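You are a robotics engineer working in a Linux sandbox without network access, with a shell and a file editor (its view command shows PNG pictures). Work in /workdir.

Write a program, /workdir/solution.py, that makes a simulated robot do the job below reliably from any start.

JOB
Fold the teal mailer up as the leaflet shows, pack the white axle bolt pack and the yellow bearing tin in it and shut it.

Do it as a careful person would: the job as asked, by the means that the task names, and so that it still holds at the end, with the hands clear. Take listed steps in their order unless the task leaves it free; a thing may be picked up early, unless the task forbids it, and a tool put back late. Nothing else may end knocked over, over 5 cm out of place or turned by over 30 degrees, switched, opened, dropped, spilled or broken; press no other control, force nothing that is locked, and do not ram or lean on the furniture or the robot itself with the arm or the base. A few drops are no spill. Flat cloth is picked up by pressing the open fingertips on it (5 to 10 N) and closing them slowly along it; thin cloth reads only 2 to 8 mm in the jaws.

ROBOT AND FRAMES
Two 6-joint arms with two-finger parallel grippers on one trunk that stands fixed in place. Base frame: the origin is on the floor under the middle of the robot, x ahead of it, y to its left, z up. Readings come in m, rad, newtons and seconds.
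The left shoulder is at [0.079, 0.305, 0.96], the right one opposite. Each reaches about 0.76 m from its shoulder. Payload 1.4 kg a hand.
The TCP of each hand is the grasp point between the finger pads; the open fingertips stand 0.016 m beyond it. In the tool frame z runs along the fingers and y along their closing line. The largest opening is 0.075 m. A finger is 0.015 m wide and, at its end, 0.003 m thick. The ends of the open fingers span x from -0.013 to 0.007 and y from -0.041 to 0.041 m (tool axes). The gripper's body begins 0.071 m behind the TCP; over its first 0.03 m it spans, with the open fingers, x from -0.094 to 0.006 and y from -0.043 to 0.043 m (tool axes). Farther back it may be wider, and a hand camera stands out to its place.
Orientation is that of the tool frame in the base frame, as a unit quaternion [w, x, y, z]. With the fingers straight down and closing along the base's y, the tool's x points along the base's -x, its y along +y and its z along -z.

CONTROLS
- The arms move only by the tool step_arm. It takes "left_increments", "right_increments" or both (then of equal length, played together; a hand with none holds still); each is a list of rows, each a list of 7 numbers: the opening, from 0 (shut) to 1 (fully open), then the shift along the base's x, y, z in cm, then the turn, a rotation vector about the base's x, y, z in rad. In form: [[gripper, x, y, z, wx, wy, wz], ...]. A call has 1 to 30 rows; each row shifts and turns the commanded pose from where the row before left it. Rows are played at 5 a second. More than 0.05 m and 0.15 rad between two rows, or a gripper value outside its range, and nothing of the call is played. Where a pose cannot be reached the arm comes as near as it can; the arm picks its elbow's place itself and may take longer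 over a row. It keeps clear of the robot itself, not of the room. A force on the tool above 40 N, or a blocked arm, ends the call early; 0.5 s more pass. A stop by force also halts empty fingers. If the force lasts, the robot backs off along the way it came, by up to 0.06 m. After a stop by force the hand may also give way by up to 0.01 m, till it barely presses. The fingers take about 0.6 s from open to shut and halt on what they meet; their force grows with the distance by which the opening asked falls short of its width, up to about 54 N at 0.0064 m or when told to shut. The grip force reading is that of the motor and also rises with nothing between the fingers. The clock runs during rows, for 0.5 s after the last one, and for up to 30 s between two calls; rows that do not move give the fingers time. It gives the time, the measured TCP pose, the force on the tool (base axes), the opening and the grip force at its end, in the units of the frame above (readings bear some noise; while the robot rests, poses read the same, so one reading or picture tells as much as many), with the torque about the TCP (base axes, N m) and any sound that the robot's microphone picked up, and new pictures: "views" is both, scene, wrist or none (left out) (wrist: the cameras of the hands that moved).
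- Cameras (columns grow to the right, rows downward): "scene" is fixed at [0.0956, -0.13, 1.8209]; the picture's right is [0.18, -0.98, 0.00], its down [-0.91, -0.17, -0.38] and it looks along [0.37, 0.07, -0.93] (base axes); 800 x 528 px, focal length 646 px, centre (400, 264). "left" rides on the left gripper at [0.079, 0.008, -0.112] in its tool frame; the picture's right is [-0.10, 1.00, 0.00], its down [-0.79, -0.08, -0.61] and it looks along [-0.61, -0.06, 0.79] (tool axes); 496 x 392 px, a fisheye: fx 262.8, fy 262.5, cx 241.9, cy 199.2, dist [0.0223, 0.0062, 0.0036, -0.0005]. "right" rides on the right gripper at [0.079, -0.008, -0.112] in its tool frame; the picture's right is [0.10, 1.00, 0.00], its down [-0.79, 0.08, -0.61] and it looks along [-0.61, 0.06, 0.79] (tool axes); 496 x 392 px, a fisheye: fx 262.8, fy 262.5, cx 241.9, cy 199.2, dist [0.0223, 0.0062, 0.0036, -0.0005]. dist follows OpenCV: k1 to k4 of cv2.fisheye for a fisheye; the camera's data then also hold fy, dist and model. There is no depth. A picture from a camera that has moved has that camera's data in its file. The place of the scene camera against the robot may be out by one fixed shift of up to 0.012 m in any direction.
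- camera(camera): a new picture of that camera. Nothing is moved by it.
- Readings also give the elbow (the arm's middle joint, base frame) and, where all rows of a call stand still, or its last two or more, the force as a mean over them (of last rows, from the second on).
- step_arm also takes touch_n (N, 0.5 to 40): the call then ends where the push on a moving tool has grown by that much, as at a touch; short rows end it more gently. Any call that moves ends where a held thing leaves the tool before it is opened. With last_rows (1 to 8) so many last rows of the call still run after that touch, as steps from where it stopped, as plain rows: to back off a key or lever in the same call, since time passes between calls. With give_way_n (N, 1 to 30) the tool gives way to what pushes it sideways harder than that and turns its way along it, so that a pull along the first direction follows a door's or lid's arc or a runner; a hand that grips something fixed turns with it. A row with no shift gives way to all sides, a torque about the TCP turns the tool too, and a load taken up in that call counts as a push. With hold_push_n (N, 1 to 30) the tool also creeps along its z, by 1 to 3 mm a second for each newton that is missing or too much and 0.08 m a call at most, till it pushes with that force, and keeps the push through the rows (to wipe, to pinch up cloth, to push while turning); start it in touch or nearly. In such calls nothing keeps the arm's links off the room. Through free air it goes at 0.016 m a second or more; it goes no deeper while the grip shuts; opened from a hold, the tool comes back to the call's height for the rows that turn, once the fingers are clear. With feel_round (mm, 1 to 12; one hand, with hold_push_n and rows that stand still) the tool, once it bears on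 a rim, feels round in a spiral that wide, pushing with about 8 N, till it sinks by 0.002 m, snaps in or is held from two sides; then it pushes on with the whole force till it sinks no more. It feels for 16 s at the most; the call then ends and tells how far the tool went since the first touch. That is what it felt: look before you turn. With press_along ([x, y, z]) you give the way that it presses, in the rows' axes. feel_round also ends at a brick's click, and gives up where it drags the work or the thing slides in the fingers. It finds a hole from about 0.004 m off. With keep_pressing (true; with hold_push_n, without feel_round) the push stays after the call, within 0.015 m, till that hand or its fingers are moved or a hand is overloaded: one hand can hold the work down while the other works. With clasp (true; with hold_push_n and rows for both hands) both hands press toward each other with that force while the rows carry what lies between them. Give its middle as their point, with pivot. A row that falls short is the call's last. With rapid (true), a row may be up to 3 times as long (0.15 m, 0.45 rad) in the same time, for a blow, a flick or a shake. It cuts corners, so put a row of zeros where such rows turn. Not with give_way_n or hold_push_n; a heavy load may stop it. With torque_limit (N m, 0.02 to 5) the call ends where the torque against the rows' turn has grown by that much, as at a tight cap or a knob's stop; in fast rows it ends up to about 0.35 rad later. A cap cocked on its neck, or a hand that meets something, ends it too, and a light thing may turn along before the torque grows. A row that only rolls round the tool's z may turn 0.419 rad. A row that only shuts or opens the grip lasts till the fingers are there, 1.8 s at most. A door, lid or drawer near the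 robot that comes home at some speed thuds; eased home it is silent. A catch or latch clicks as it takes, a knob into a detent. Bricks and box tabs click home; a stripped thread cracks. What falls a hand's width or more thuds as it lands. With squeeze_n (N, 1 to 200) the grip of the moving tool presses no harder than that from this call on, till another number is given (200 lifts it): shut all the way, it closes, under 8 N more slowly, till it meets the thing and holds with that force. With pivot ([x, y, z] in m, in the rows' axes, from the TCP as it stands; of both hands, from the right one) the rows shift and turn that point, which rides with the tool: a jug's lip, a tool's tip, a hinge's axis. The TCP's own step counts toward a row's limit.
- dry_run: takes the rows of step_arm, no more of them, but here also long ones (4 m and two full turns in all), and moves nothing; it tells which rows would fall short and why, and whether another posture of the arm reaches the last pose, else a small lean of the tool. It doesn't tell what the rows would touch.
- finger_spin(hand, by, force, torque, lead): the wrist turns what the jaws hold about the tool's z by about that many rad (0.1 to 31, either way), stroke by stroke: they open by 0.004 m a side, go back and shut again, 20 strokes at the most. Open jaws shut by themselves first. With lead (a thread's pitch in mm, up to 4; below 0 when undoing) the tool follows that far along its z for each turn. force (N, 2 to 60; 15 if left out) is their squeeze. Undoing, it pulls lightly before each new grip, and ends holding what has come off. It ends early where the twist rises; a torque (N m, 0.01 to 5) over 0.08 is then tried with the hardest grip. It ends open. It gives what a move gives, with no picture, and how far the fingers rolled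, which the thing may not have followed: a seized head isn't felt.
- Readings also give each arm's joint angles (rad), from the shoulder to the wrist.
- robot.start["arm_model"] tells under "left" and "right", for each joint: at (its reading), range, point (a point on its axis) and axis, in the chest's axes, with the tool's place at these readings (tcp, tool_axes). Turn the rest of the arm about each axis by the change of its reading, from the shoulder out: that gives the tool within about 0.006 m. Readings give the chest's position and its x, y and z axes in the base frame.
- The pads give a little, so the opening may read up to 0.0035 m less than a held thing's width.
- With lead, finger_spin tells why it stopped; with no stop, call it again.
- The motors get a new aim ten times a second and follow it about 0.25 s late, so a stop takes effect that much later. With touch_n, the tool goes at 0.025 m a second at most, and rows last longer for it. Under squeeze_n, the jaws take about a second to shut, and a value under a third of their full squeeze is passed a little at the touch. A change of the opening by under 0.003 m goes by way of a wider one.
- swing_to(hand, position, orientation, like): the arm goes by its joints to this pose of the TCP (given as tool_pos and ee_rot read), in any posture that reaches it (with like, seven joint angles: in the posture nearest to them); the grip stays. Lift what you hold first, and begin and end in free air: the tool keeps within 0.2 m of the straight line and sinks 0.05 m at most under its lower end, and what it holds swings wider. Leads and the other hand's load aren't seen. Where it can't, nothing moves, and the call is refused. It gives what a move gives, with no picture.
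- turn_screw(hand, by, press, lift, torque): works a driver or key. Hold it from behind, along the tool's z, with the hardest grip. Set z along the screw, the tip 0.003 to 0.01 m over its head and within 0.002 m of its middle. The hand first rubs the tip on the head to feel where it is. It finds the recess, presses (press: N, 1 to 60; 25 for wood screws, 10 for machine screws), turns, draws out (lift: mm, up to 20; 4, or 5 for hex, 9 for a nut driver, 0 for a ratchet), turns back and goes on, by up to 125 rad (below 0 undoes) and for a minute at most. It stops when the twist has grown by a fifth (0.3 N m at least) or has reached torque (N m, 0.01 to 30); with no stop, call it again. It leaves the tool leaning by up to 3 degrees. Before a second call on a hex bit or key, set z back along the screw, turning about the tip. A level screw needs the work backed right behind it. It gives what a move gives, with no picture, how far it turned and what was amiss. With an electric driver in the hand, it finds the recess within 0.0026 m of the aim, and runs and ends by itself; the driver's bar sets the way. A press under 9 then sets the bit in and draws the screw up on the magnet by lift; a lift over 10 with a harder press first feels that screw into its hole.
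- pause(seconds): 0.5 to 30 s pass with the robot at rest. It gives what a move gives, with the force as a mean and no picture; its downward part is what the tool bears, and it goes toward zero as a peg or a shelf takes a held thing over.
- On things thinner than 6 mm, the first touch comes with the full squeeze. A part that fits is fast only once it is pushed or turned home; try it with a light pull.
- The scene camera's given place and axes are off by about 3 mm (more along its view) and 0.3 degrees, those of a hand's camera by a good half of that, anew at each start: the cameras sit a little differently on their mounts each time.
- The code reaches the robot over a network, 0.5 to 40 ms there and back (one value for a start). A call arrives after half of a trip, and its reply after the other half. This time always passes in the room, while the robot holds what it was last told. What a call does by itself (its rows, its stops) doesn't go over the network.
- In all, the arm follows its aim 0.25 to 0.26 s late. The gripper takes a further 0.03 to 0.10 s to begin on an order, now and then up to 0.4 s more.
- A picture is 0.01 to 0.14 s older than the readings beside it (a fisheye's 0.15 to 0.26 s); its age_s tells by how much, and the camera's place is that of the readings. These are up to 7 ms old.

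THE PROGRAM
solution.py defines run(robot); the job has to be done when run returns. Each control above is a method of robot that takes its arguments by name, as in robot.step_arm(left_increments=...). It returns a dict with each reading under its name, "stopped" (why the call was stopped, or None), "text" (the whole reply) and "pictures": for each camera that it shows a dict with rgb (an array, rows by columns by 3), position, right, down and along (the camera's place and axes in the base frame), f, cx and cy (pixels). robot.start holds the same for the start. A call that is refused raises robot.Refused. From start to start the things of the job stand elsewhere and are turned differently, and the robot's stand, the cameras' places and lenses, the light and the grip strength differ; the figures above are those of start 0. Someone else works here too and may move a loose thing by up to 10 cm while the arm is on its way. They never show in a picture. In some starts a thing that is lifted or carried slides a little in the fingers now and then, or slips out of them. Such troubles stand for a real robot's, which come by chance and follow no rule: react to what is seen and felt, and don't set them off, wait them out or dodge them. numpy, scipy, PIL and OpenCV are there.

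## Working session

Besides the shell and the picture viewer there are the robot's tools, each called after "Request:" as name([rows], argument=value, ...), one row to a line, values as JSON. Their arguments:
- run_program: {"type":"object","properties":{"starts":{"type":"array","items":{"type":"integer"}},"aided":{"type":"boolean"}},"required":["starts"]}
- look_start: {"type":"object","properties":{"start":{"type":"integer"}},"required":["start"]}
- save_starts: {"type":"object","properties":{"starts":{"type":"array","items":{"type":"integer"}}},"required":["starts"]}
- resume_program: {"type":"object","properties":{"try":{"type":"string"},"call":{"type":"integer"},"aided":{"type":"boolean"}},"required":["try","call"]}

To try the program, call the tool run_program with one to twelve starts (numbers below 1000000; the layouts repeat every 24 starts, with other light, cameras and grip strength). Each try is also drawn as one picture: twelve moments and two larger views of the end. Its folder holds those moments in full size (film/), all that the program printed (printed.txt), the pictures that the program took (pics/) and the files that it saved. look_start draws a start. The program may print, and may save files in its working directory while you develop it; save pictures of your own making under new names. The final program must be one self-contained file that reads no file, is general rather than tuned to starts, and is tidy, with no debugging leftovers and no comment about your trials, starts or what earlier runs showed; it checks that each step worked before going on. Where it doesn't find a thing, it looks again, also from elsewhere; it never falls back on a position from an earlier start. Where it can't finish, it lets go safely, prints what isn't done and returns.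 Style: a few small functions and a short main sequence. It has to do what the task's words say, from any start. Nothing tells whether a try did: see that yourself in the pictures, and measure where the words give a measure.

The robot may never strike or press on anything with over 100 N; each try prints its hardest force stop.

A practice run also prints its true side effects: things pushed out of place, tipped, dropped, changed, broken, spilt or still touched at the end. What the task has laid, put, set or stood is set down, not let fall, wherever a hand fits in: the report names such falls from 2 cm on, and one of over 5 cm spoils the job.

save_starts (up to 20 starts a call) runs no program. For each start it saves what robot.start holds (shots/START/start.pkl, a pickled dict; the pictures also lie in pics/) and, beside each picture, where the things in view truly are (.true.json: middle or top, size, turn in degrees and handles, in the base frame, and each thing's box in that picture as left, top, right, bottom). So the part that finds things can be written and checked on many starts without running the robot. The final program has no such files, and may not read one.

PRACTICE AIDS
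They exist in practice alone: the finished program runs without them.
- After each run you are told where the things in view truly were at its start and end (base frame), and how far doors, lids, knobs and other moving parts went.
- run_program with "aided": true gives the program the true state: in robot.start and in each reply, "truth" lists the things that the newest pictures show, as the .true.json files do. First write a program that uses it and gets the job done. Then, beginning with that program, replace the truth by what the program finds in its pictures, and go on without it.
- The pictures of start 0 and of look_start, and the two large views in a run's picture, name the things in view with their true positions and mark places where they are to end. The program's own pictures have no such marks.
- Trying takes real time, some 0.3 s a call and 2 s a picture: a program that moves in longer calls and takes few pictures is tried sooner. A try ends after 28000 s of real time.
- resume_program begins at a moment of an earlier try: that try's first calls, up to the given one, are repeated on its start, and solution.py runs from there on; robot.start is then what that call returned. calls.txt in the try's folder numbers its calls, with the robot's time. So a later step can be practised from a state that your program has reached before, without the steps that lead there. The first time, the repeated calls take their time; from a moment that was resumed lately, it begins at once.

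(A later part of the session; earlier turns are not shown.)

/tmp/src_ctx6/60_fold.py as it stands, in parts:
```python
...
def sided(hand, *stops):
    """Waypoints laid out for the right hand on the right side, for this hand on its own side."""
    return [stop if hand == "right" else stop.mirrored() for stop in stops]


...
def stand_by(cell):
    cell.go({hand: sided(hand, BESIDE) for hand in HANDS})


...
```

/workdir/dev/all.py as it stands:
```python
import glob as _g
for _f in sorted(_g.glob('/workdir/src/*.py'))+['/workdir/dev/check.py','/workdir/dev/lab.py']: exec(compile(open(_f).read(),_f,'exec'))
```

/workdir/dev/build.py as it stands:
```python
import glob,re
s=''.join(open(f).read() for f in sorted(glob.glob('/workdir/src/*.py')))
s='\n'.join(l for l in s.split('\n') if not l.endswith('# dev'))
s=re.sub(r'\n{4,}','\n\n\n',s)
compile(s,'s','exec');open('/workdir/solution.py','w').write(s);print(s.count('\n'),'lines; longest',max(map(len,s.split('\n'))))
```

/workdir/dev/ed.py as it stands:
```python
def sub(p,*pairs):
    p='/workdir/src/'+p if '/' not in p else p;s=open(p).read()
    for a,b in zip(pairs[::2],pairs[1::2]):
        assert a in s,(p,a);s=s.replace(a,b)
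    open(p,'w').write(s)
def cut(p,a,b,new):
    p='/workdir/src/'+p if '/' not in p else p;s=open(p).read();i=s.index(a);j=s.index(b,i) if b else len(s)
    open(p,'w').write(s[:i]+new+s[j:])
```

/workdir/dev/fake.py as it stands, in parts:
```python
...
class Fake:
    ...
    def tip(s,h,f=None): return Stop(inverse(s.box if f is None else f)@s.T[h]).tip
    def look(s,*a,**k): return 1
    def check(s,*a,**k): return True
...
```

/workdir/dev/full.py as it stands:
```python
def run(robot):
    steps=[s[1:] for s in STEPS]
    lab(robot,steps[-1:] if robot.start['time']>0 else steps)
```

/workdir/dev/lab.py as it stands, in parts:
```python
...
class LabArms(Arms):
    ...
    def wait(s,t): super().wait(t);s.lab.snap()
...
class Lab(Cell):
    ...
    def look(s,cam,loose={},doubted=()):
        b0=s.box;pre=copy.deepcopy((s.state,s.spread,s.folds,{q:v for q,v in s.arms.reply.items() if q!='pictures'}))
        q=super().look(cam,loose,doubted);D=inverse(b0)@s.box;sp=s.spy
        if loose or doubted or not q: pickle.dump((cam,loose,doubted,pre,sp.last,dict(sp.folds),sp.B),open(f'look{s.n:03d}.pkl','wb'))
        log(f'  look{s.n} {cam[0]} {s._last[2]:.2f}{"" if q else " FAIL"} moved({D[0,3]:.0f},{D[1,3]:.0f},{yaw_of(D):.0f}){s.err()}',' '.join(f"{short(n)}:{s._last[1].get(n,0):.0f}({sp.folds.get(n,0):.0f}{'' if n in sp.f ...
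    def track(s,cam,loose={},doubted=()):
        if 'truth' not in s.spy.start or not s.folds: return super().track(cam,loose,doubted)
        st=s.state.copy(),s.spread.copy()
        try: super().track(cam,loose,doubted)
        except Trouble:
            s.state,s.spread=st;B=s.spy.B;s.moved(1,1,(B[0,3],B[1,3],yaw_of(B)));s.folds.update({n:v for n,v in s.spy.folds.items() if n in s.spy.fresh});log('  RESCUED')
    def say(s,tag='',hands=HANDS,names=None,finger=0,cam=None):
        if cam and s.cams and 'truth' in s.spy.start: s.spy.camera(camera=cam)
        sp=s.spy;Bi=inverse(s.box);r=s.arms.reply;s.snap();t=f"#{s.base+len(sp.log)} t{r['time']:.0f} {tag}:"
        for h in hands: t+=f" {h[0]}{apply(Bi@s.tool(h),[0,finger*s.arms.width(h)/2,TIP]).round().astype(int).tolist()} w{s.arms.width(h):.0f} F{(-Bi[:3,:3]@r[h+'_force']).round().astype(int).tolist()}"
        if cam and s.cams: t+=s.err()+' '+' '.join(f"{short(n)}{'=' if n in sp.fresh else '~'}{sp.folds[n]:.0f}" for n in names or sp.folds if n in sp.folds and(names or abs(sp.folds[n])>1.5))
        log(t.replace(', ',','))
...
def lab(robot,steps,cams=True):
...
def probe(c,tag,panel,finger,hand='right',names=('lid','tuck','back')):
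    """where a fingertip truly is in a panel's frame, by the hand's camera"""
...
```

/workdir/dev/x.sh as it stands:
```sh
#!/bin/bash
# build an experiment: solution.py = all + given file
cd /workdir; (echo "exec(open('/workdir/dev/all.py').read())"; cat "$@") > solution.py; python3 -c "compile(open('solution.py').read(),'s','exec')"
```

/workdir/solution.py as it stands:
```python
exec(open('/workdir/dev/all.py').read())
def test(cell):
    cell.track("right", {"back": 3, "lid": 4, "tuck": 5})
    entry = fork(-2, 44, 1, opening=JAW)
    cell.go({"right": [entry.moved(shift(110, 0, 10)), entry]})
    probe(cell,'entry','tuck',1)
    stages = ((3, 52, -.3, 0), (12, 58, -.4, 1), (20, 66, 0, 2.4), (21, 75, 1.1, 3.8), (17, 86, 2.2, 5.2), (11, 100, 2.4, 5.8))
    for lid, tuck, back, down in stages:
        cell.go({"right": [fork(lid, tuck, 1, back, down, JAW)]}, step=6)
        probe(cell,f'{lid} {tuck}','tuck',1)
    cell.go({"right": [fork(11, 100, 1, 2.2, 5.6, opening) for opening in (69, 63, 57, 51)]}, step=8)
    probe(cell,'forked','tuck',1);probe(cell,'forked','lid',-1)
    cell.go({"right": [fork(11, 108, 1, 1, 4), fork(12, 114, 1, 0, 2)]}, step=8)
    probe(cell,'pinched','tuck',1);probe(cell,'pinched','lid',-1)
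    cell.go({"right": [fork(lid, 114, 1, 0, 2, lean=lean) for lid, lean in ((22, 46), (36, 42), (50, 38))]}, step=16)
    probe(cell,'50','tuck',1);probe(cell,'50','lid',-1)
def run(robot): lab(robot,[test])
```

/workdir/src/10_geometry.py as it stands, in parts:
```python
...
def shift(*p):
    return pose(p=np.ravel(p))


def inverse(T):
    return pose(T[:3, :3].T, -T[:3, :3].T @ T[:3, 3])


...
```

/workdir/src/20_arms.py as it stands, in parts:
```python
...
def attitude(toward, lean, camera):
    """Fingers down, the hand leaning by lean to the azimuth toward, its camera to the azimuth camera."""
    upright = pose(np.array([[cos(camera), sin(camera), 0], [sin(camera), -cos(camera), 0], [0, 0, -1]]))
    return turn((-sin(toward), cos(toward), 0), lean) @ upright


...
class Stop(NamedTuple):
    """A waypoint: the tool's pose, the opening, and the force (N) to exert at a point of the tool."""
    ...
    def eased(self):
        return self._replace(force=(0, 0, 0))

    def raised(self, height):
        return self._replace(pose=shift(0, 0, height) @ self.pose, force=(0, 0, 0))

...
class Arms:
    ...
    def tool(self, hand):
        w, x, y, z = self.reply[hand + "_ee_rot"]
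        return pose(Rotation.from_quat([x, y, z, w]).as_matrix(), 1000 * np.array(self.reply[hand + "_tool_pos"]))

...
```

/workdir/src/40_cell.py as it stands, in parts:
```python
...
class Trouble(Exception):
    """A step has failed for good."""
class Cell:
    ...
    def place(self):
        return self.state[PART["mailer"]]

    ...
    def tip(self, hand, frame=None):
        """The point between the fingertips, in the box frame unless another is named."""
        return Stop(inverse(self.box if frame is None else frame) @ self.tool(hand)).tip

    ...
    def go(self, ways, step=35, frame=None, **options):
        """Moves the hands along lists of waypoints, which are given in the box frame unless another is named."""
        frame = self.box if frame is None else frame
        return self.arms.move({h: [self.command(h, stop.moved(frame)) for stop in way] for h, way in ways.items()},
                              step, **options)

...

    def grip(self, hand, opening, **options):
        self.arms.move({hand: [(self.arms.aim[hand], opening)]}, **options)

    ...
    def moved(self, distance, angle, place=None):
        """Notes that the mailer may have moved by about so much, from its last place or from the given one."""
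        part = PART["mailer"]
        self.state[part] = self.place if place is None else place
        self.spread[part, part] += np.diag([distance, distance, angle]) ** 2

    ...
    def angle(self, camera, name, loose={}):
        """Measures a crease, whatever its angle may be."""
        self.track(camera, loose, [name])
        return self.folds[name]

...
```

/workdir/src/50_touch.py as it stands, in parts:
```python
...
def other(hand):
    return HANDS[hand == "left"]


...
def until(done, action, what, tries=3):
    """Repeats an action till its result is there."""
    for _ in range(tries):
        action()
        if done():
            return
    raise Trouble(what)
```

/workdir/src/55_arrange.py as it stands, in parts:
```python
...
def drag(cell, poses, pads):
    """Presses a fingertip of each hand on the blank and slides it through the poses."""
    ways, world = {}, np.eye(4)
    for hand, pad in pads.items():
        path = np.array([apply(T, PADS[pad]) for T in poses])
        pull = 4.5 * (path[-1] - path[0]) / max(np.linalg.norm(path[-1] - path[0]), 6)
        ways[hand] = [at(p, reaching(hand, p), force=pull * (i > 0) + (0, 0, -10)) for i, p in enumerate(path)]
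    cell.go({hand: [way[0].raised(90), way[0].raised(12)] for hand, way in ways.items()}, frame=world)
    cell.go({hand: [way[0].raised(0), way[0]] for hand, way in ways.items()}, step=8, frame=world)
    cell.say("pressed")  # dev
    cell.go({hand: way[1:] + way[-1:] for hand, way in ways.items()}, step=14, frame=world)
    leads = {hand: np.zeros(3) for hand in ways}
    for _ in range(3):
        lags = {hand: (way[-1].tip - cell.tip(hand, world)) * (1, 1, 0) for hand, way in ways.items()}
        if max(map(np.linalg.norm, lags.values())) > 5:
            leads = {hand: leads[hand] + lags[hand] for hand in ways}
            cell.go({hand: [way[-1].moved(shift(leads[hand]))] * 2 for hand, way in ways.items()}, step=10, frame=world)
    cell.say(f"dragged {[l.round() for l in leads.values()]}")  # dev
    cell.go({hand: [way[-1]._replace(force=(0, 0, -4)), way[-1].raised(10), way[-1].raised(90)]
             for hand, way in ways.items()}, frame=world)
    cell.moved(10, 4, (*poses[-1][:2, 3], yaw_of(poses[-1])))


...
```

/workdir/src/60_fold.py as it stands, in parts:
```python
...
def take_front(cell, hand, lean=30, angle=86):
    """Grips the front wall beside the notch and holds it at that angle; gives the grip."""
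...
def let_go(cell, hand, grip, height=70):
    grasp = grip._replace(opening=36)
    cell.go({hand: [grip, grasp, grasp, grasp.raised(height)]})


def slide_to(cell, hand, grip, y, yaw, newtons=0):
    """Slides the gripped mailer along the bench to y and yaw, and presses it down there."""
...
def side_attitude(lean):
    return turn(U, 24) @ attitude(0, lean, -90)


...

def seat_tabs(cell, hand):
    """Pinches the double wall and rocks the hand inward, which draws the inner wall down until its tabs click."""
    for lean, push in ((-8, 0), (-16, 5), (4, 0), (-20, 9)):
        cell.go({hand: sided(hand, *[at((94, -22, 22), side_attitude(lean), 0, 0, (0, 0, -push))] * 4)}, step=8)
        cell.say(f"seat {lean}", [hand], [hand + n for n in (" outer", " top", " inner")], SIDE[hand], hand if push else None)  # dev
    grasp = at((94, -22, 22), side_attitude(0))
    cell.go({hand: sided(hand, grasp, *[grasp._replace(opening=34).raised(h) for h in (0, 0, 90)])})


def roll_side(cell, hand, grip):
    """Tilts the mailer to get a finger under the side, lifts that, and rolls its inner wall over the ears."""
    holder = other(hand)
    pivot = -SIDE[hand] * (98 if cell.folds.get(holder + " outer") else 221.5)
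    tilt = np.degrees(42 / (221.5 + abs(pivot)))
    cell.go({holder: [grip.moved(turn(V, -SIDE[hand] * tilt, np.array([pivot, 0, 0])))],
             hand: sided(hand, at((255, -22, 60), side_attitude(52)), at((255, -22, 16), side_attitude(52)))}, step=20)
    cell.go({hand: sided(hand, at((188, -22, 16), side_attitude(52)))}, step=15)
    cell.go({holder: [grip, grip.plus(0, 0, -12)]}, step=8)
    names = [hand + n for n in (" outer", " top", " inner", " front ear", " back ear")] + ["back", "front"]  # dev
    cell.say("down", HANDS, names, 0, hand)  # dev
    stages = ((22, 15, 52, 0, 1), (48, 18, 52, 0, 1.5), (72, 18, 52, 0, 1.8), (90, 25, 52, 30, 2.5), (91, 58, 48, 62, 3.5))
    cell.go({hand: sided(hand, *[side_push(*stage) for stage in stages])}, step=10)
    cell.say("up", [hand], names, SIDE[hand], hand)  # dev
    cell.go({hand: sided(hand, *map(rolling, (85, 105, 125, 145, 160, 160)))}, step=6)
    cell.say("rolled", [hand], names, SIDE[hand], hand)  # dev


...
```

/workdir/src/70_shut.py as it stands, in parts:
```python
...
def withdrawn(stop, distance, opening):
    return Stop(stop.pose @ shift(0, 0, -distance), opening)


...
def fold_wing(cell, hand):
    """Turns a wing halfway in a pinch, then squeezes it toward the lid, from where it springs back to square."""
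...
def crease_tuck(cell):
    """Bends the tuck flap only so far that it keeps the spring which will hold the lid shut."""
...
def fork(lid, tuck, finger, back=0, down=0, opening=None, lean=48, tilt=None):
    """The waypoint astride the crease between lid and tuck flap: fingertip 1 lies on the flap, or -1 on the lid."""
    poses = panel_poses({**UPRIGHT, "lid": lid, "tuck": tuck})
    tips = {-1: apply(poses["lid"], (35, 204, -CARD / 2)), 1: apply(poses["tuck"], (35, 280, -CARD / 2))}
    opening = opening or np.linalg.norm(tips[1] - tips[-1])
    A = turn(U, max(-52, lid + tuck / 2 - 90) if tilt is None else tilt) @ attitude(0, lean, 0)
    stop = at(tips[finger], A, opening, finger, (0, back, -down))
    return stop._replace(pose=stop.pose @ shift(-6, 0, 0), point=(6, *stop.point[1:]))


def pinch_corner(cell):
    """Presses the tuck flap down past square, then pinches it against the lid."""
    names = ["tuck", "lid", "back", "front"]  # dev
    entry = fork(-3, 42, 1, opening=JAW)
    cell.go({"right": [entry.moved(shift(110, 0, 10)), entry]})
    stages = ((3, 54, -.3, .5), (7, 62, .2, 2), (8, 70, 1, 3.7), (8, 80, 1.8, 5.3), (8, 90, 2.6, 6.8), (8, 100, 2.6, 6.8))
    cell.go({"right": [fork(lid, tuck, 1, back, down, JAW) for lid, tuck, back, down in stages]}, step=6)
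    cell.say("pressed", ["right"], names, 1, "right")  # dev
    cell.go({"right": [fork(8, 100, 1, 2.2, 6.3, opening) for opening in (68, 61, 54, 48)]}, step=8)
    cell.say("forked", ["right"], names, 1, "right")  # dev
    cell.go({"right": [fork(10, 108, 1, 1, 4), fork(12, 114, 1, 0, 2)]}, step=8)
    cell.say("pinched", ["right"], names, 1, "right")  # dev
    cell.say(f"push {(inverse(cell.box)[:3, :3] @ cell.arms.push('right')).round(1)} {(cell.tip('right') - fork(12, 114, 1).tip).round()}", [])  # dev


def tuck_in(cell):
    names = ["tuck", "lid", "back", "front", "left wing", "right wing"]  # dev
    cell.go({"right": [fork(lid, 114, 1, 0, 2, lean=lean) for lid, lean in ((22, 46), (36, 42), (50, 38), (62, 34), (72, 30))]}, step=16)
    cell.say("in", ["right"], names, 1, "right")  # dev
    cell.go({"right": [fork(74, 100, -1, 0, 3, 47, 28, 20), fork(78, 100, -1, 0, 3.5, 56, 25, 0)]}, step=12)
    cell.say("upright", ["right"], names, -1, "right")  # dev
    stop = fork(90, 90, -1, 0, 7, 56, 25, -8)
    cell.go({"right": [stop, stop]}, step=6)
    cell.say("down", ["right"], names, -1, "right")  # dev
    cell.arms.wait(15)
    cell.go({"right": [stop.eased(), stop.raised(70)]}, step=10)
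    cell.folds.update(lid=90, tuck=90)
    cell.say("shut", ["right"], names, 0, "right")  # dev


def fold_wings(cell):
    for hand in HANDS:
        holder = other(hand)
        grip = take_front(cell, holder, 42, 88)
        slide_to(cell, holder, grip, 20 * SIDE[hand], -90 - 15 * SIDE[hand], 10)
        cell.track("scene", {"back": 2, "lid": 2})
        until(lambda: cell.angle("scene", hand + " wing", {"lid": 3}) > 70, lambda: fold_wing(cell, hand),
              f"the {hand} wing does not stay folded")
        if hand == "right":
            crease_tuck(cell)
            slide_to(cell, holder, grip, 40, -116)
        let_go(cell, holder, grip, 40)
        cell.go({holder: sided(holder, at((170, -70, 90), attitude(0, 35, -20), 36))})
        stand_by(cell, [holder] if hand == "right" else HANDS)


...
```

Request:
resume_program(try="050_start4", call=348, aided=true)

```text
start 4: the program ran to its end; ended at 671 s after 47 calls; force stops 0; side effects: mailer lid is still touched; mailer flap is still touched; picture: runs/054_start4/film.png
truly, at the start (base frame, m): teal mailer middle [0.408, -0.007, 0.741], turned -87.0 degrees; white axle bolt pack middle [0.44, -0.298, 0.751], turned -17.0 degrees; teal mailer inside top [0.412, -0.006, 0.743], turned -87.0 degrees; yellow bearing tin middle [0.468, 0.393, 0.75], turned 156.0 degrees; teal mailer right front ear middle [0.325, -0.133, 0.741], turned to -0.0 degrees (shut 90.0, open 0.0); teal mailer left inner wall middle [0.398, 0.186, 0.741], turned to 0.0 degrees (shut 90.0, open 0.0); teal mailer front wall middle [0.318, -0.011, 0.741], turned to 0.0 degrees (shut 90.0, open 0.0); teal mailer left wall top middle [0.4, 0.154, 0.741], turned to 0.0 degrees (shut 90.0, open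 0.0); teal mailer left front ear middle [0.313, 0.111, 0.741], turned to -0.0 degrees (shut 90.0, open 0.0); teal mailer left outer wall middle [0.402, 0.121, 0.741], turned to 0.0 degrees (shut 90.0, open 0.0); teal mailer right outer wall middle [0.415, -0.134, 0.741], turned to 0.0 degrees (shut 90.0, open 0.0); teal mailer right wall top middle [0.417, -0.167, 0.741], turned to 0.0 degrees (shut 90.0, open 0.0); teal mailer right inner wall middle [0.418, -0.199, 0.741], turned to 0.0 degrees (shut 90.0, open 0.0); teal mailer left back ear middle [0.492, 0.12, 0.741], turned to 0.0 degrees (shut 90.0, open 0.0); teal mailer right back ear middle [0.504, -0.124, 0.741], turned to 0.0 degrees (shut 90.0, open 0.0); teal mailer back wall middle [0.499, -0.002, 0.741], turned to -0.0 degrees (shut 90.0, open 0.0)
truly, at the end (base frame, m): teal mailer middle [0.393, 0.041, 0.741], turned -116.0 degrees; white axle bolt pack middle [0.385, 0.007, 0.754], turned -25.0 degrees; teal mailer inside top [0.396, 0.039, 0.743], turned -116.0 degrees; yellow bearing tin middle [0.409, 0.069, 0.753], turned 111.0 degrees; teal mailer tuck flap middle [0.364, 0.055, 0.856], turned to 122.7 degrees (shut 90.0, open 0.0); teal mailer lid middle [0.407, 0.034, 0.841], turned to 45.9 degrees (shut 90.0, open 0.0); teal mailer right lid wing middle [0.355, -0.036, 0.826], turned to 92.3 degrees (shut 90.0, open 0.0); teal mailer right wall top middle [0.351, -0.044, 0.8], turned to 91.2 degrees (shut 90.0, open 0.0); teal mailer right inner wall middle [0.352, -0.041, 0.771], turned to 88.1 degrees (shut 90.0, open 0.0); teal mailer front wall middle [0.337, 0.069, 0.771], turned to 88.5 degrees (shut 90.0, open 0.0); teal mailer right outer wall middle [0.349, -0.047, 0.771],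 turned to 89.5 degrees (shut 90.0, open 0.0); teal mailer left lid wing middle [0.431, 0.118, 0.826], turned to 93.1 degrees (shut 90.0, open 0.0); teal mailer left wall top middle [0.435, 0.127, 0.801], turned to 89.2 degrees (shut 90.0, open 0.0); teal mailer back wall middle [0.447, 0.014, 0.771], turned to 91.3 degrees (shut 90.0, open 0.0); teal mailer left front ear middle [0.404, 0.142, 0.77], turned to 89.5 degrees (shut 90.0, open 0.0); teal mailer left outer wall middle [0.436, 0.13, 0.771], turned to 89.5 degrees (shut 90.0, open 0.0)
truly, parts that move: teal mailer right front ear turns from 90 (shut) to 0 (open) degrees: -0 at the start, -0 to -0 on the way, -0 at the end; teal mailer left inner wall turns from 90 (shut) to 0 (open) degrees: 0 at the start, 0 to 90.1 on the way, 90.1 at the end; teal mailer front wall turns from 90 (shut) to 0 (open) degrees: 0 at the start, 0 to 88.5 on the way, 88.5 at the end; teal mailer left wall top turns from 90 (shut) to 0 (open) degrees: 0 at the start, 0 to 89.2 on the way, 89.2 at the end; teal mailer left front ear turns from 90 (shut) to 0 (open) degrees: -0 at the start, -0 to 89.5 on the way, 89.5 at the end; teal mailer left outer wall turns from 90 (shut) to 0 (open) degrees: 0 at the start, 0 to 89.5 on the way, 89.5 at the end; teal mailer right outer wall turns from 90 (shut) to 0 (open) degrees: 0 at the start, 0 to 89.5 on the way, 89.5 at the end; teal mailer right wall top turns from 90 (shut) to 0 (open) degrees: 0 at the start, 0 to 91.2 on the way, 91.2 at the end
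done 397
```

```bash
cd /workdir; cut -c1-150 runs/054_start4/log.txt | head -20
```

```text
resumed 350
== test from call 350 place [ 397.   39. -116.]
  look351 r 0.90 moved(-0,0,-0) box(-0,-4,0) back:91(90?) lid:1(1) tuck:53(51)
#355 entry: believed [38, 275, -17] seen [37, 274, -15] 0.87 w75 push [-3.6  1.9 -1.9] lid=1 tuck=51 back=90
#359 3 52: believed [35, 279, -6] seen [36, 278, -5] 0.85 w75 push [-2.4  0.7 -1.1] lid=3 tuck=51 back=90
#363 12 58: believed [35, 280, -6] seen [35, 280, -5] 0.79 w75 push [-0.5 -0.4 -1.4] lid=10 tuck=63 back=90
#367 20 66: believed [34, 279, -5] seen [34, 280, -5] 0.82 w75 push [ 0.  -0.1 -2.2] lid=16 tuck=76 back=91
#371 21 75: believed [34, 278, -4] seen [34, 280, -3] 0.81 w75 push [ 0.2  0.5 -2.8] lid=17 tuck=88 back=91
#375 17 86: believed [35, 276, -2] seen [35, 279, -3] 0.80 w75 push [-1.3  2.9 -4.7] lid=15 tuck=99 back=91
#379 11 100: believed [34, 276, -1] seen [35, 278, -3] 0.81 w75 push [-0.8  3.1 -4.7] lid=10 tuck=116 back=91
#383 forked: believed [35, 276, -1] seen [35, 279, -3] 0.79 w51 push [ 1.9  0.6 -2. ] lid=9 tuck=125 back=91
#385 forked: believed [36, 188, -10] seen [37, 188, -8] 0.77 w51 push [ 1.9  0.6 -2. ] lid=9 tuck=125 back=91
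#389 pinched: believed [34, 278, -3] seen [36, 279, -3] 0.81 w44 push [ 0.9 -0.1 -0.9] lid=10 tuck=124 back=91
#391 pinched: believed [35, 198, -3] seen [37, 197, -3] 0.81 w44 push [ 0.9 -0.1 -0.9] lid=10 tuck=124 back=91
#395 50: believed [34, 278, -1] seen [34, 281, -2] 0.87 w44 push [-1.4  0.5 -4.2] lid=46 tuck=123 back=91
#397 50: believed [35, 199, -5] seen [35, 198, -3] 0.87 w44 push [-1.4  0.5 -4.2] lid=46 tuck=123 back=91
```

```bash
cd /workdir; python3 - <<'E'
exec(open('dev/ed.py').read())
sub('70_shut.py','(35, 204, -CARD / 2)','(35, 202, -CARD)','(35, 280, -CARD / 2)','(35, 279, -CARD)')
sub('40_cell.py','''    def grip(self, hand''','''    def insist(self, stops, axes, slack, frame=None):
        """Leads the hands on by what their fingertips lag along the axes, till that is within slack; gives the leads."""
        leads = {hand: np.zeros(3) for hand in stops}
        for _ in range(3):
            lags = {hand: (stop.tip - self.tip(hand, frame)) * axes for hand, stop in stops.items()}
            if max(map(np.linalg.norm, lags.values())) < slack:
                break
            leads = {hand: leads[hand] + lags[hand].clip(-20, 20) for hand in stops}
            self.go({hand: [stop.moved(shift(leads[hand]))] * 2 for hand, stop in stops.items()}, 10, frame)
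        return leads

    def grip(self, hand''')
cut('55_arrange.py','    leads = {hand: np.zeros(3)','    cell.say(f"dragged','''    leads = cell.insist({hand: way[-1] for hand, way in ways.items()}, (1, 1, 0), 5, world)
''')
cut('70_shut.py','def pinch_corner(','def fold_wings(','''def pinch_corner(cell):
    """Presses the tuck flap down past square, then pinches it against the lid."""
    entry = fork(-2, 44, 1, opening=JAW)
    cell.go({"right": [entry.moved(shift(110, 0, 10)), entry]})
    stages = ((3, 52, -.3, 0), (10, 60, -.4, .7), (16, 70, -.1, 1.6), (17, 80, .4, 2.4), (15, 92, 1.2, 3.4), (11, 104, 1.4, 3.8))
    press = [fork(lid, tuck, 1, back, down, JAW) for lid, tuck, back, down in stages]
    cell.go({"right": press}, step=6)
    probe(cell,'pressed','tuck',1)  # dev
    lead = cell.insist({"right": press[-1]}, (0, 1, 1), 4)["right"]
    probe(cell,f'insisted {lead.round()}','tuck',1)  # dev
    cell.go({"right": [fork(11, 104, 1, 1.2, 3.4, opening).moved(shift(lead)) for opening in (69, 63, 57)]}, step=8)
    probe(cell,'forked','tuck',1)  # dev
    cell.go({"right": [fork(11, 106, 1, .8, 3), fork(12, 112, 1, 0, 1.5)]}, step=8)
    probe(cell,'pinched','tuck',1);probe(cell,'pinched','lid',-1)  # dev


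def tuck_in(cell):
    names = ["tuck", "lid", "back", "front", "left wing", "right wing"]  # dev
    arc = [fork(lid, 112, 1, 0, 2.4, lean=lean) for lid, lean in ((22, 46), (36, 42), (50, 38), (62, 34), (72, 30))]
    cell.go({"right": arc}, step=16)
    cell.say("in", ["right"], names, 1, "right")  # dev
    lead = cell.insist({"right": arc[-1]}, (0, 0, 1), 3)["right"]
    probe(cell,f'in {lead.round()}','tuck',1)  # dev
    cell.go({"right": [fork(74, 100, -1, 0, 3.5, 53, 28, 20).moved(shift(lead)), fork(78, 100, -1, 0, 4, 60, 25, 0).moved(shift(lead))]}, step=12)
    cell.say("upright", ["right"], names, -1, "right")  # dev
    stop = fork(90, 90, -1, 0, 7, 60, 25, -8)
    cell.go({"right": [stop, stop]}, step=6)
    cell.say("down", ["right"], names, -1, "right")  # dev
    cell.arms.wait(15)
    cell.go({"right": [stop.eased(), stop.raised(70)]}, step=10)
    cell.folds.update(lid=90, tuck=90)
    cell.say("shut", ["right"], names, 0, "right")  # dev


''')
E
dev/x.sh dev/full.py
```

```text
(no output)
```

Request:
resume_program(try="050_start4", call=348, aided=true)

```text
start 4: the program ran to its end; ended at 689 s after 37 calls; force stops 0; side effects: none; picture: runs/055_start4/film.png
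truly, at the start (base frame, m): teal mailer middle [0.408, -0.007, 0.741], turned -87.0 degrees; white axle bolt pack middle [0.44, -0.298, 0.751], turned -17.0 degrees; teal mailer inside top [0.412, -0.006, 0.743], turned -87.0 degrees; yellow bearing tin middle [0.468, 0.393, 0.75], turned 156.0 degrees; teal mailer right front ear middle [0.325, -0.133, 0.741], turned to -0.0 degrees (shut 90.0, open 0.0); teal mailer left inner wall middle [0.398, 0.186, 0.741], turned to 0.0 degrees (shut 90.0, open 0.0); teal mailer front wall middle [0.318, -0.011, 0.741], turned to 0.0 degrees (shut 90.0, open 0.0); teal mailer left wall top middle [0.4, 0.154, 0.741], turned to 0.0 degrees (shut 90.0, open 0.0); teal mailer left front ear middle [0.313, 0.111, 0.741], turned to -0.0 degrees (shut 90.0, open 0.0); teal mailer left outer wall middle [0.402, 0.121, 0.741], turned to 0.0 degrees (shut 90.0, open 0.0); teal mailer right outer wall middle [0.415, -0.134, 0.741], turned to 0.0 degrees (shut 90.0, open 0.0); teal mailer right wall top middle [0.417, -0.167, 0.741], turned to 0.0 degrees (shut 90.0, open 0.0); teal mailer right inner wall middle [0.418, -0.199, 0.741], turned to 0.0 degrees (shut 90.0, open 0.0); teal mailer left back ear middle [0.492, 0.12, 0.741], turned to 0.0 degrees (shut 90.0, open 0.0); teal mailer right back ear middle [0.504, -0.124, 0.741], turned to 0.0 degrees (shut 90.0, open 0.0); teal mailer back wall middle [0.499, -0.002, 0.741], turned to -0.0 degrees (shut 90.0, open 0.0)
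truly, at the end (base frame, m): teal mailer middle [0.394, 0.046, 0.741], turned -118.0 degrees; white axle bolt pack middle [0.387, 0.011, 0.754], turned -27.0 degrees; teal mailer inside top [0.398, 0.044, 0.743], turned -118.0 degrees; yellow bearing tin middle [0.414, 0.073, 0.753], turned 110.0 degrees; teal mailer left wall top middle [0.439, 0.13, 0.801], turned to 89.2 degrees (shut 90.0, open 0.0); teal mailer right wall top middle [0.35, -0.038, 0.8], turned to 91.1 degrees (shut 90.0, open 0.0); teal mailer left front ear middle [0.406, 0.147, 0.772], turned to 89.5 degrees (shut 90.0, open 0.0); teal mailer right front ear middle [0.317, -0.021, 0.772], turned to 89.5 degrees (shut 90.0, open 0.0); teal mailer left outer wall middle [0.441, 0.133, 0.771], turned to 89.5 degrees (shut 90.0, open 0.0); teal mailer right outer wall middle [0.348, -0.041, 0.771], turned to 89.5 degrees (shut 90.0, open 0.0); teal mailer left lid wing middle [0.435, 0.122, 0.776], turned to 93.1 degrees (shut 90.0, open 0.0); teal mailer left inner wall middle [0.437, 0.127, 0.772], turned to 90.1 degrees (shut 90.0, open 0.0); teal mailer right inner wall middle [0.352, -0.035, 0.771], turned to 88.2 degrees (shut 90.0, open 0.0); teal mailer right lid wing middle [0.355, -0.03, 0.776], turned to 92.3 degrees (shut 90.0, open 0.0); teal mailer lid middle [0.395, 0.046, 0.798], turned to 91.8 degrees (shut 90.0, open 0.0); teal mailer tuck flap middle [0.343, 0.074, 0.77], turned to 87.6 degrees (shut 90.0, open 0.0)
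truly, parts that move: teal mailer right front ear turns from 90 (shut) to 0 (open) degrees: -0 at the start, -0 to 89.5 on the way, 89.5 at the end; teal mailer left inner wall turns from 90 (shut) to 0 (open) degrees: 0 at the start, 0 to 90.1 on the way, 90.1 at the end; teal mailer front wall turns from 90 (shut) to 0 (open) degrees: 0 at the start, 0 to 88.5 on the way, 84.6 at the end; teal mailer left wall top turns from 90 (shut) to 0 (open) degrees: 0 at the start, 0 to 89.2 on the way, 89.2 at the end; teal mailer left front ear turns from 90 (shut) to 0 (open) degrees: -0 at the start, -0 to 89.5 on the way, 89.5 at the end; teal mailer left outer wall turns from 90 (shut) to 0 (open) degrees: 0 at the start, 0 to 89.5 on the way, 89.5 at the end; teal mailer right outer wall turns from 90 (shut) to 0 (open) degrees: 0 at the start, 0 to 89.5 on the way, 89.5 at the end; teal mailer right wall top turns from 90 (shut) to 0 (open) degrees: 0 at the start, 0 to 91.2 on the way, 91.1 at the end
done 388
```

```bash
cd /workdir; cut -c1-150 runs/055_start4/log.txt | head -20
```

```text
resumed 351
== shut from call 351 place [ 397.   39. -116.]
  look352 r 0.90 moved(-0,0,-0) box(-0,-4,0) back:91(90?) lid:1(1) tuck:53(51)
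#357 pressed: believed [34, 274, -2] seen [35, 277, -3] 0.82 w75 push [-4.2  3.4 -6. ] lid=10 tuck=101 back=91
#359 insisted [0. 0. 0.]: believed [34, 274, -2] seen [35, 277, -3] 0.82 w75 push [-4.2  3.4 -6. ] lid=10 tuck=101 back=91
#363 forked: believed [34, 274, -3] seen [35, 277, -4] 0.80 w58 push [-0.1  0.5 -3.2] lid=8 tuck=110 back=91
#367 pinched: believed [34, 276, -4] seen [33, 277, -4] 0.82 w52 push [-0.5  0.3 -2.5] lid=10 tuck=107 back=91
#369 pinched: believed [34, 204, -7] seen [34, 204, -5] 0.83 w52 push [-0.5  0.3 -2.5] lid=10 tuck=107 back=91
#371 t660 in: r[28,-58,67] w51 F[2,2,-4] box(-0,-4,0) tuck=108 lid=69 back=91 front=88 lw=93 rw=92
#377 in [  0.   0. -21.]: believed [33, 280, 1] seen [33, 281, -3] 0.90 w51 push [ -5.4   3.7 -12.7] lid=68 tuck=108 back=91
#379 t666 upright: r[21,-7,69] w60 F[-1,-3,-5] box(-6,-4,-2) tuck=89 lid=90 back=90 front=84 lw=93 rw=92
#381 t668 down: r[21,-7,67] w60 F[1,-3,-5] box(-5,-5,-2) tuck=88 lid=92 back=90 front=84 lw=93 rw=92
#384 t686 shut: r[31,-49,137] w60 F[-2,0,2] box(-5,-5,-2) tuck=88 lid=92 back~90 front=85 lw=93 rw=92
#387 t689 end: box(-5,-5,-2) rfe=90 li=90 front~85 lt=89 lfe=90 lo=90 ro=90 rt=91 ri=88 lbe~90 rbe~90 back~90 lw=93 lid=92 tuck=88 rw=92
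  look388 r 0.91 moved(-6,-0,-2) box(1,-5,0) lid:87(92) front:92(85?)
```

```bash
cd /workdir; python3 - <<'E'
exec(open('dev/ed.py').read())
sub('70_shut.py','(35, 202, -CARD)','(35, 204, -CARD)','(35, 279, -CARD)','(35, 276.5, -CARD)')
cut('70_shut.py','def pinch_corner(',None,'''def pinch_corner(cell):
    """Presses the tuck flap down past square, then pinches it against the lid; tells whether it is held so."""
    entry = fork(-2, 44, 1, opening=JAW)
    stages = ((3, 52, -.3, 0), (10, 60, -.4, .8), (16, 70, -.1, 1.8), (17, 80, .4, 2.7), (15, 92, 1.3, 3.7), (11, 104, 1.5, 4.2))
    press = [fork(lid, tuck, 1, back, down, JAW) for lid, tuck, back, down in stages]
    cell.go({"right": [entry.moved(shift(110, 0, 10)), entry]})
    cell.go({"right": press}, step=6)
    cell.say("pressed", ["right"], ["tuck", "lid"], 1, "right")  # dev
    if cell.tip("right")[2] > press[-1].tip[2] - 12:
        lead = shift(cell.insist({"right": press[-1]}, (0, 1, 1), 5)["right"])
        pinch = [fork(11, 104, 1, 1.3, 3.7, opening).moved(lead) for opening in (69, 62, 55)]
        cell.go({"right": pinch + [fork(11, 108, 1, .8, 3), fork(12, 115, 1, 0, 1.5)]}, step=8)
        cell.folds.update(lid=11, tuck=112)
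        cell.say(f"pinched {lead[:3, 3].round()}", ["right"], ["tuck", "lid"], 1)  # dev
        if cell.look("right", {"lid": 4}, ["tuck"]) and cell.folds["tuck"] > 95:
            return True
    here = Stop(inverse(cell.box) @ cell.tool("right"), JAW)
    cell.go({"right": [here, here, withdrawn(here, 90, JAW)]}, step=15)
    cell.folds.update(lid=5, tuck=56)
    return False


def tuck_in(cell):
    """Lowers the pinched lid till the flap is inside the front wall, lets the flap go and presses the lid home."""
    names = ["tuck", "lid", "back", "front", "left wing", "right wing"]  # dev
    stages = ((22, 2, 46), (36, 2.4, 42), (50, 2.6, 38), (62, 2.8, 34), (73, 3.5, 30))
    cell.go({"right": [fork(lid, 115, 1, 0, down, lean=lean) for lid, down, lean in stages]}, step=16)
    cell.say("in", ["right"], names, 1, "right")  # dev
    cell.go({"right": [fork(75, 100, -1, 0, 5, 51, 28, 20), fork(79, 100, -1, 0, 5.5, 58, 25, 0)]}, step=12)
    cell.say("upright", ["right"], names, -1, "right")  # dev
    home = fork(90, 90, -1, 0, 7, 58, 25, -8)
    cell.go({"right": [home, home]}, step=6)
    cell.arms.wait(15)
    cell.go({"right": [home.eased(), home.raised(70)]}, step=10)
    cell.folds.update(lid=90, tuck=90)
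    cell.say("shut", ["right"], names, 0, "right")  # dev


def face_right_hand(cell, grip):
    """Turns the gripped mailer so that the right hand can get at the lid's corner."""
    slide_to(cell, "left", grip, 40, -116)
    step_back(cell, "left", grip)


def step_back(cell, holder, grip):
    let_go(cell, holder, grip, 40)
    cell.go({holder: sided(holder, at((170, -70, 90), attitude(0, 35, -20), 36))})
    stand_by(cell, [holder] if holder == "left" else HANDS)


def fold_wings(cell):
    for hand in HANDS:
        holder = other(hand)
        grip = take_front(cell, holder, 42, 88)
        slide_to(cell, holder, grip, 20 * SIDE[hand], -90 - 15 * SIDE[hand], 10)
        cell.track("scene", {"back": 2, "lid": 2})
        until(lambda: cell.angle("scene", hand + " wing", {"lid": 3}) > 70, lambda: fold_wing(cell, hand),
              f"the {hand} wing does not stay folded")
        if hand == "left":
            step_back(cell, holder, grip)
    until(lambda: cell.angle("right", "tuck", {"lid": 3}) > 38, lambda: crease_tuck(cell), "the tuck flap does not bend")
    face_right_hand(cell, grip)


def shut(cell):
    for _ in range(3):
        cell.track("right", {"back": 3, "lid": 4, "tuck": 5})
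        if pinch_corner(cell):
            break
        stand_by(cell)
        cell.moved(10, 4)
        cell.track("scene", {"lid": 5, "tuck": 5})
        face_right_hand(cell, take_front(cell, "left", 42, 88))
    else:
        raise Trouble("the tuck flap could not be pinched")
    tuck_in(cell)
    stand_by(cell)
    cell.moved(8, 3)
    cell.say("end", [], None, 0, "scene")  # dev
    if cell.angle("right", "lid", {"front": 3}) < 78:
        raise Trouble("the lid does not stay shut")
''')
cut('60_fold.py','def seat_tabs(','def roll_side(','''def seat_tabs(cell, hand):
    """Pinches the double wall and rocks the hand inward, which draws the inner wall down until its tabs click."""
    clicks = cell.arms.clicks
    for rocks in (((-8, 0), (-16, 5), (4, 0), (-20, 9)), ((6, 0), (-22, 11)), ((6, 0), (-24, 13))):
        for lean, push in rocks:
            cell.go({hand: sided(hand, *[at((94, -22, 22), side_attitude(lean), 0, 0, (0, 0, -push))] * 4)}, step=8)
            cell.say(f"seat {lean}", [hand], [hand + n for n in (" outer", " top", " inner")], SIDE[hand], hand if push else None)  # dev
        if cell.arms.clicks > clicks:
            break
    grasp = at((94, -22, 22), side_attitude(0))
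    cell.go({hand: sided(hand, grasp, *[grasp._replace(opening=34).raised(h) for h in (0, 0, 90)])})


''')
E
python3 dev/t.py 328 | grep "pinch\|tuck_in\|step_back\|Error" | cut -c1-220; dev/x.sh dev/full.py
```

```text
Traceback (most recent call last):
  File "/workdir/dev/t.py", line 22, in <module>
    if __name__=='__main__': whole(int(sys.argv[1]))
                             ~~~~~^^^^^^^^^^^^^^^^^^
  File "/workdir/dev/t.py", line 20, in whole
    pry_front(c);push_front(c,True);c.go({"left": sided("left", BESIDE), "right": [prying(5, JAW, JAW).raised(50)]});push_front(c,False);c.go({"left": sided("left", BESIDE), "right": [prying(5, JAW, JAW).raised(70)]});stand_by(c);fold_back(c);build_side(c,'right');build_side(c,'left');fold_wings(c);shut(c);globals()['seat_tabs']=_s
                                                                                                                                                                                                                                                                                                            ~~~~^^^
  File "/workdir/src/70_shut.py", line 138, in shut
    if pinch_corner(cell):
       ~~~~~~~~~~~~^^^^^^
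  File "/workdir/src/70_shut.py", line 80, in pinch_corner
    lead = shift(cell.insist({"right": press[-1]}, (0, 1, 1), 5)["right"])
                 ^^^^^^^^^^^
AttributeError: 'Fake' object has no attribute 'insist'
```

```bash
cd /workdir; sed -i 's/^    def look(s,\*a,\*\*k): return 1/    def look(s,*a,**k): return 1\n    def insist(s,st,*a): return {h:np.zeros(3) for h in st}/' dev/fake.py; python3 dev/t.py 328 | grep "pinch\|tuck_in\|step_back\|Error" | cut -c1-220; dev/x.sh dev/full.py
```

```text
tuck_in:97 (454) [r front 2 @4f+1]
```

Request:
run_program(starts=[8,19,15,14,0,1,2,3,5,6], aided=true)

```text
start 8: the program ran to its end; ended at 739 s after 387 calls; force stops 0; side effects: none; picture: runs/056_start8/film.png
truly, at the start (base frame, m): teal mailer middle [0.444, 0.015, 0.741], turned -178.0 degrees; white axle bolt pack middle [0.311, -0.257, 0.751], turned -109.0 degrees; teal mailer inside top [0.444, 0.011, 0.743], turned -178.0 degrees; yellow bearing tin middle [0.414, 0.347, 0.75], turned -84.0 degrees; teal mailer right back ear middle [0.324, -0.078, 0.741], turned to 0.0 degrees (shut 90.0, open 0.0); teal mailer right lid wing middle [0.34, -0.169, 0.741], turned to 0.0 degrees (shut 90.0, open 0.0); teal mailer right outer wall middle [0.316, 0.012, 0.741], turned to -0.0 degrees (shut 90.0, open 0.0); teal mailer right wall top middle [0.283, 0.011, 0.741], turned to 0.0 degrees (shut 90.0, open 0.0); teal mailer back wall middle [0.447, -0.076, 0.741], turned to -0.0 degrees (shut 90.0, open 0.0); teal mailer lid middle [0.449, -0.165, 0.741], turned to -0.0 degrees (shut 90.0, open 0.0); teal mailer right inner wall middle [0.251, 0.01, 0.741], turned to 0.0 degrees (shut 90.0, open 0.0); teal mailer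 right front ear middle [0.319, 0.102, 0.741], turned to -0.0 degrees (shut 90.0, open 0.0); teal mailer tuck flap middle [0.452, -0.251, 0.741], turned to -0.0 degrees (shut 90.0, open 0.0); teal mailer front wall middle [0.442, 0.106, 0.741], turned to 0.0 degrees (shut 90.0, open 0.0); teal mailer left lid wing middle [0.558, -0.163, 0.741], turned to 0.0 degrees (shut 90.0, open 0.0); teal mailer left back ear middle [0.569, -0.071, 0.741], turned to 0.0 degrees (shut 90.0, open 0.0)
truly, at the end (base frame, m): teal mailer middle [0.388, 0.036, 0.741], turned -117.0 degrees; teal mailer right wall top middle [0.344, -0.048, 0.801], turned to 85.4 degrees (shut 90.0, open 0.0); teal mailer left wall top middle [0.431, 0.121, 0.801], turned to 78.6 degrees (shut 90.0, open 0.0); teal mailer right front ear middle [0.311, -0.031, 0.772], turned to 89.9 degrees (shut 90.0, open 0.0); teal mailer right outer wall middle [0.343, -0.051, 0.771], turned to 89.5 degrees (shut 90.0, open 0.0); teal mailer right lid wing middle [0.348, -0.041, 0.776], turned to 90.0 degrees (shut 90.0, open 0.0); teal mailer right inner wall middle [0.346, -0.045, 0.772], turned to 93.9 degrees (shut 90.0, open 0.0); teal mailer left front ear middle [0.398, 0.138, 0.772], turned to 89.5 degrees (shut 90.0, open 0.0); teal mailer left outer wall middle [0.433, 0.124, 0.771], turned to 89.6 degrees (shut 90.0, open 0.0); teal mailer left inner wall middle [0.43, 0.118, 0.773], turned to 100.5 degrees (shut 90.0, open 0.0); teal mailer left lid wing middle [0.427, 0.114, 0.776], turned to 90.9 degrees (shut 90.0, open 0.0); teal mailer lid middle [0.388, 0.036, 0.798], turned to 90.9 degrees (shut 90.0, open 0.0); teal mailer tuck flap middle [0.335, 0.063, 0.77], turned to 88.5 degrees (shut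 90.0, open 0.0); teal mailer front wall middle [0.331, 0.066, 0.771], turned to 84.0 degrees (shut 90.0, open 0.0); teal mailer back wall middle [0.442, 0.009, 0.771], turned to 91.3 degrees (shut 90.0, open 0.0)
truly, parts that move: teal mailer right back ear turns from 90 (shut) to 0 (open) degrees: 0 at the start, -27.9 to 152 on the way, 89.5 at the end; teal mailer right lid wing turns from 90 (shut) to 0 (open) degrees: 0 at the start, -0.2 to 151.5 on the way, 90 at the end; teal mailer right outer wall turns from 90 (shut) to 0 (open) degrees: -0 at the start, -0.1 to 90.5 on the way, 89.5 at the end; teal mailer right wall top turns from 90 (shut) to 0 (open) degrees: 0 at the start, -0.2 to 96.2 on the way, 85.4 at the end; teal mailer back wall turns from 90 (shut) to 0 (open) degrees: -0 at the start, -0.1 to 101.6 on the way, 91.3 at the end; teal mailer lid turns from 90 (shut) to 0 (open) degrees: -0 at the start, -0.9 to 91 on the way, 90.9 at the end; teal mailer right inner wall turns from 90 (shut) to 0 (open) degrees: 0 at the start, 0 to 109.1 on the way, 93.9 at the end; teal mailer right front ear turns from 90 (shut) to 0 (open) degrees: -0 at the start, -12.9 to 159.4 on the way, 89.9 at the end
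done 387

start 19: the program ran to its end; ended at 771 s after 406 calls; force stops 0; side effects: none; picture: runs/056_start19/film.png
truly, at the start (base frame, m): teal mailer middle [0.441, -0.072, 0.741], turned 31.0 degrees; white axle bolt pack middle [0.31, -0.311, 0.751], turned 17.0 degrees; teal mailer inside top [0.439, -0.069, 0.743], turned 31.0 degrees; yellow bearing tin middle [0.486, 0.287, 0.75], turned -128.0 degrees; teal mailer lid middle [0.348, 0.082, 0.741], turned to -0.0 degrees (shut 90.0, open 0.0); teal mailer left front ear middle [0.384, -0.212, 0.741], turned to -0.0 degrees (shut 90.0, open 0.0); teal mailer left outer wall middle [0.332, -0.139, 0.741], turned to 0.0 degrees (shut 90.0, open 0.0); teal mailer left wall top middle [0.304, -0.156, 0.741], turned to 0.0 degrees (shut 90.0, open 0.0); teal mailer tuck flap middle [0.303, 0.155, 0.741], turned to -0.0 degrees (shut 90.0, open 0.0); teal mailer left inner wall middle [0.276, -0.173, 0.741], turned to 0.0 degrees (shut 90.0, open 0.0); teal mailer left lid wing middle [0.254, 0.027, 0.741], turned to 0.0 degrees (shut 90.0, open 0.0); teal mailer back wall middle [0.394, 0.006, 0.741], turned to -0.0 degrees (shut 90.0, open 0.0); teal mailer right lid wing middle [0.44, 0.14, 0.741], turned to 0.0 degrees (shut 90.0, open 0.0); teal mailer left back ear middle [0.29, -0.059, 0.741], turned to 0.0 degrees (shut 90.0, open 0.0); teal mailer front wall middle [0.489, -0.15, 0.741], turned to 0.0 degrees (shut 90.0, open 0.0); teal mailer right back ear middle [0.499, 0.068, 0.741], turned to 0.0 degrees (shut 90.0, open 0.0)
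truly, at the end (base frame, m): teal mailer middle [0.392, 0.036, 0.741], turned -117.0 degrees; teal mailer right wall top middle [0.349, -0.049, 0.801], turned to 88.1 degrees (shut 90.0, open 0.0); teal mailer left wall top middle [0.436, 0.121, 0.8], turned to 91.9 degrees (shut 90.0, open 0.0); teal mailer right front ear middle [0.316, -0.032, 0.772], turned to 89.5 degrees (shut 90.0, open 0.0); teal mailer right outer wall middle [0.348, -0.051, 0.771], turned to 89.5 degrees (shut 90.0, open 0.0); teal mailer right lid wing middle [0.353, -0.04, 0.776], turned to 93.6 degrees (shut 90.0, open 0.0); teal mailer right inner wall middle [0.351, -0.045, 0.772], turned to 91.2 degrees (shut 90.0, open 0.0); teal mailer left front ear middle [0.403, 0.138, 0.772], turned to 89.5 degrees (shut 90.0, open 0.0); teal mailer left outer wall middle [0.437, 0.124, 0.771], turned to 89.5 degrees (shut 90.0, open 0.0); teal mailer left lid wing middle [0.431, 0.114, 0.776], turned to 91.3 degrees (shut 90.0, open 0.0); teal mailer left inner wall middle [0.434, 0.118, 0.771], turned to 87.4 degrees (shut 90.0, open 0.0); teal mailer lid middle [0.393, 0.036, 0.798], turned to 90.9 degrees (shut 90.0, open 0.0); teal mailer tuck flap middle [0.34, 0.063, 0.77], turned to 88.5 degrees (shut 90.0, open 0.0); teal mailer front wall middle [0.335, 0.065, 0.771], turned to 84.7 degrees (shut 90.0, open 0.0); teal mailer back wall middle [0.447, 0.009, 0.771], turned to 91.3 degrees (shut 90.0, open 0.0)
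truly, parts that move: teal mailer lid turns from 90 (shut) to 0 (open) degrees: -0 at the start, -1.2 to 90.9 on the way, 90.9 at the end; teal mailer left front ear turns from 90 (shut) to 0 (open) degrees: -0 at the start, -23.1 to 158.5 on the way, 89.5 at the end; teal mailer left outer wall turns from 90 (shut) to 0 (open) degrees: 0 at the start, 0 to 90.5 on the way, 89.5 at the end; teal mailer left wall top turns from 90 (shut) to 0 (open) degrees: 0 at the start, -0.5 to 98.7 on the way, 91.9 at the end; teal mailer tuck flap turns from 90 (shut) to 0 (open) degrees: -0 at the start, -1.4 to 115.9 on the way, 88.5 at the end; teal mailer left inner wall turns from 90 (shut) to 0 (open) degrees: 0 at the start, 0 to 110.3 on the way, 87.4 at the end; teal mailer left lid wing turns from 90 (shut) to 0 (open) degrees: 0 at the start, 0 to 154.8 on the way, 91.3 at the end; teal mailer back wall turns from 90 (shut) to 0 (open) degrees: -0 at the start, -0.1 to 148.1 on the way, 91.3 at the end
done 406

start 15: the program ran to its end; ended at 758 s after 397 calls; force stops 0; side effects: none; picture: runs/056_start15/film.png
truly, at the start (base frame, m): teal mailer middle [0.555, 0.056, 0.741], turned 57.0 degrees; white axle bolt pack middle [0.411, -0.368, 0.751], turned 22.0 degrees; teal mailer inside top [0.552, 0.059, 0.743], turned 57.0 degrees; yellow bearing tin middle [0.419, 0.319, 0.75], turned 92.0 degrees; teal mailer left inner wall middle [0.449, -0.105, 0.741], turned to 0.0 degrees (shut 90.0, open 0.0); teal mailer left back ear middle [0.413, 0.004, 0.741], turned to 0.0 degrees (shut 90.0, open 0.0); teal mailer left wall top middle [0.467, -0.078, 0.741], turned to 0.0 degrees (shut 90.0, open 0.0); teal mailer tuck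 flap middle [0.333, 0.203, 0.741], turned to -0.0 degrees (shut 90.0, open 0.0); teal mailer left lid wing middle [0.343, 0.066, 0.741], turned to 0.0 degrees (shut 90.0, open 0.0); teal mailer lid middle [0.404, 0.156, 0.741], turned to -0.0 degrees (shut 90.0, open 0.0); teal mailer left outer wall middle [0.485, -0.051, 0.741], turned to 0.0 degrees (shut 90.0, open 0.0); teal mailer back wall middle [0.479, 0.107, 0.741], turned to -0.0 degrees (shut 90.0, open 0.0); teal mailer right lid wing middle [0.463, 0.247, 0.741], turned to 0.0 degrees (shut 90.0, open 0.0); teal mailer left front ear middle [0.563, -0.095, 0.741], turned to -0.0 degrees (shut 90.0, open 0.0); teal mailer right back ear middle [0.548, 0.208, 0.741], turned to 0.0 degrees (shut 90.0, open 0.0); teal mailer front wall middle [0.631, 0.006, 0.741], turned to 0.0 degrees (shut 90.0, open 0.0)
truly, at the end (base frame, m): teal mailer middle [0.412, 0.035, 0.741], turned -116.0 degrees; teal mailer right wall top middle [0.37, -0.051, 0.801], turned to 83.6 degrees (shut 90.0, open 0.0); teal mailer left wall top middle [0.454, 0.12, 0.801], turned to 89.8 degrees (shut 90.0, open 0.0); teal mailer right front ear middle [0.337, -0.034, 0.772], turned to 89.5 degrees (shut 90.0, open 0.0); teal mailer right outer wall middle [0.368, -0.054, 0.771], turned to 89.6 degrees (shut 90.0, open 0.0); teal mailer right inner wall middle [0.371, -0.047, 0.772], turned to 95.7 degrees (shut 90.0, open 0.0); teal mailer right lid wing middle [0.374, -0.042, 0.776], turned to 94.8 degrees (shut 90.0, open 0.0); teal mailer left front ear middle [0.421, 0.136, 0.772], turned to 89.6 degrees (shut 90.0, open 0.0); teal mailer left outer wall middle [0.455, 0.123, 0.771], turned to 89.5 degrees (shut 90.0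, open 0.0); teal mailer left lid wing middle [0.45, 0.112, 0.776], turned to 92.1 degrees (shut 90.0, open 0.0); teal mailer left inner wall middle [0.452, 0.117, 0.772], turned to 89.5 degrees (shut 90.0, open 0.0); teal mailer lid middle [0.412, 0.035, 0.798], turned to 90.9 degrees (shut 90.0, open 0.0); teal mailer tuck flap middle [0.359, 0.061, 0.77], turned to 88.5 degrees (shut 90.0, open 0.0); teal mailer front wall middle [0.354, 0.063, 0.771], turned to 84.4 degrees (shut 90.0, open 0.0); teal mailer back wall middle [0.466, 0.008, 0.771], turned to 91.3 degrees (shut 90.0, open 0.0)
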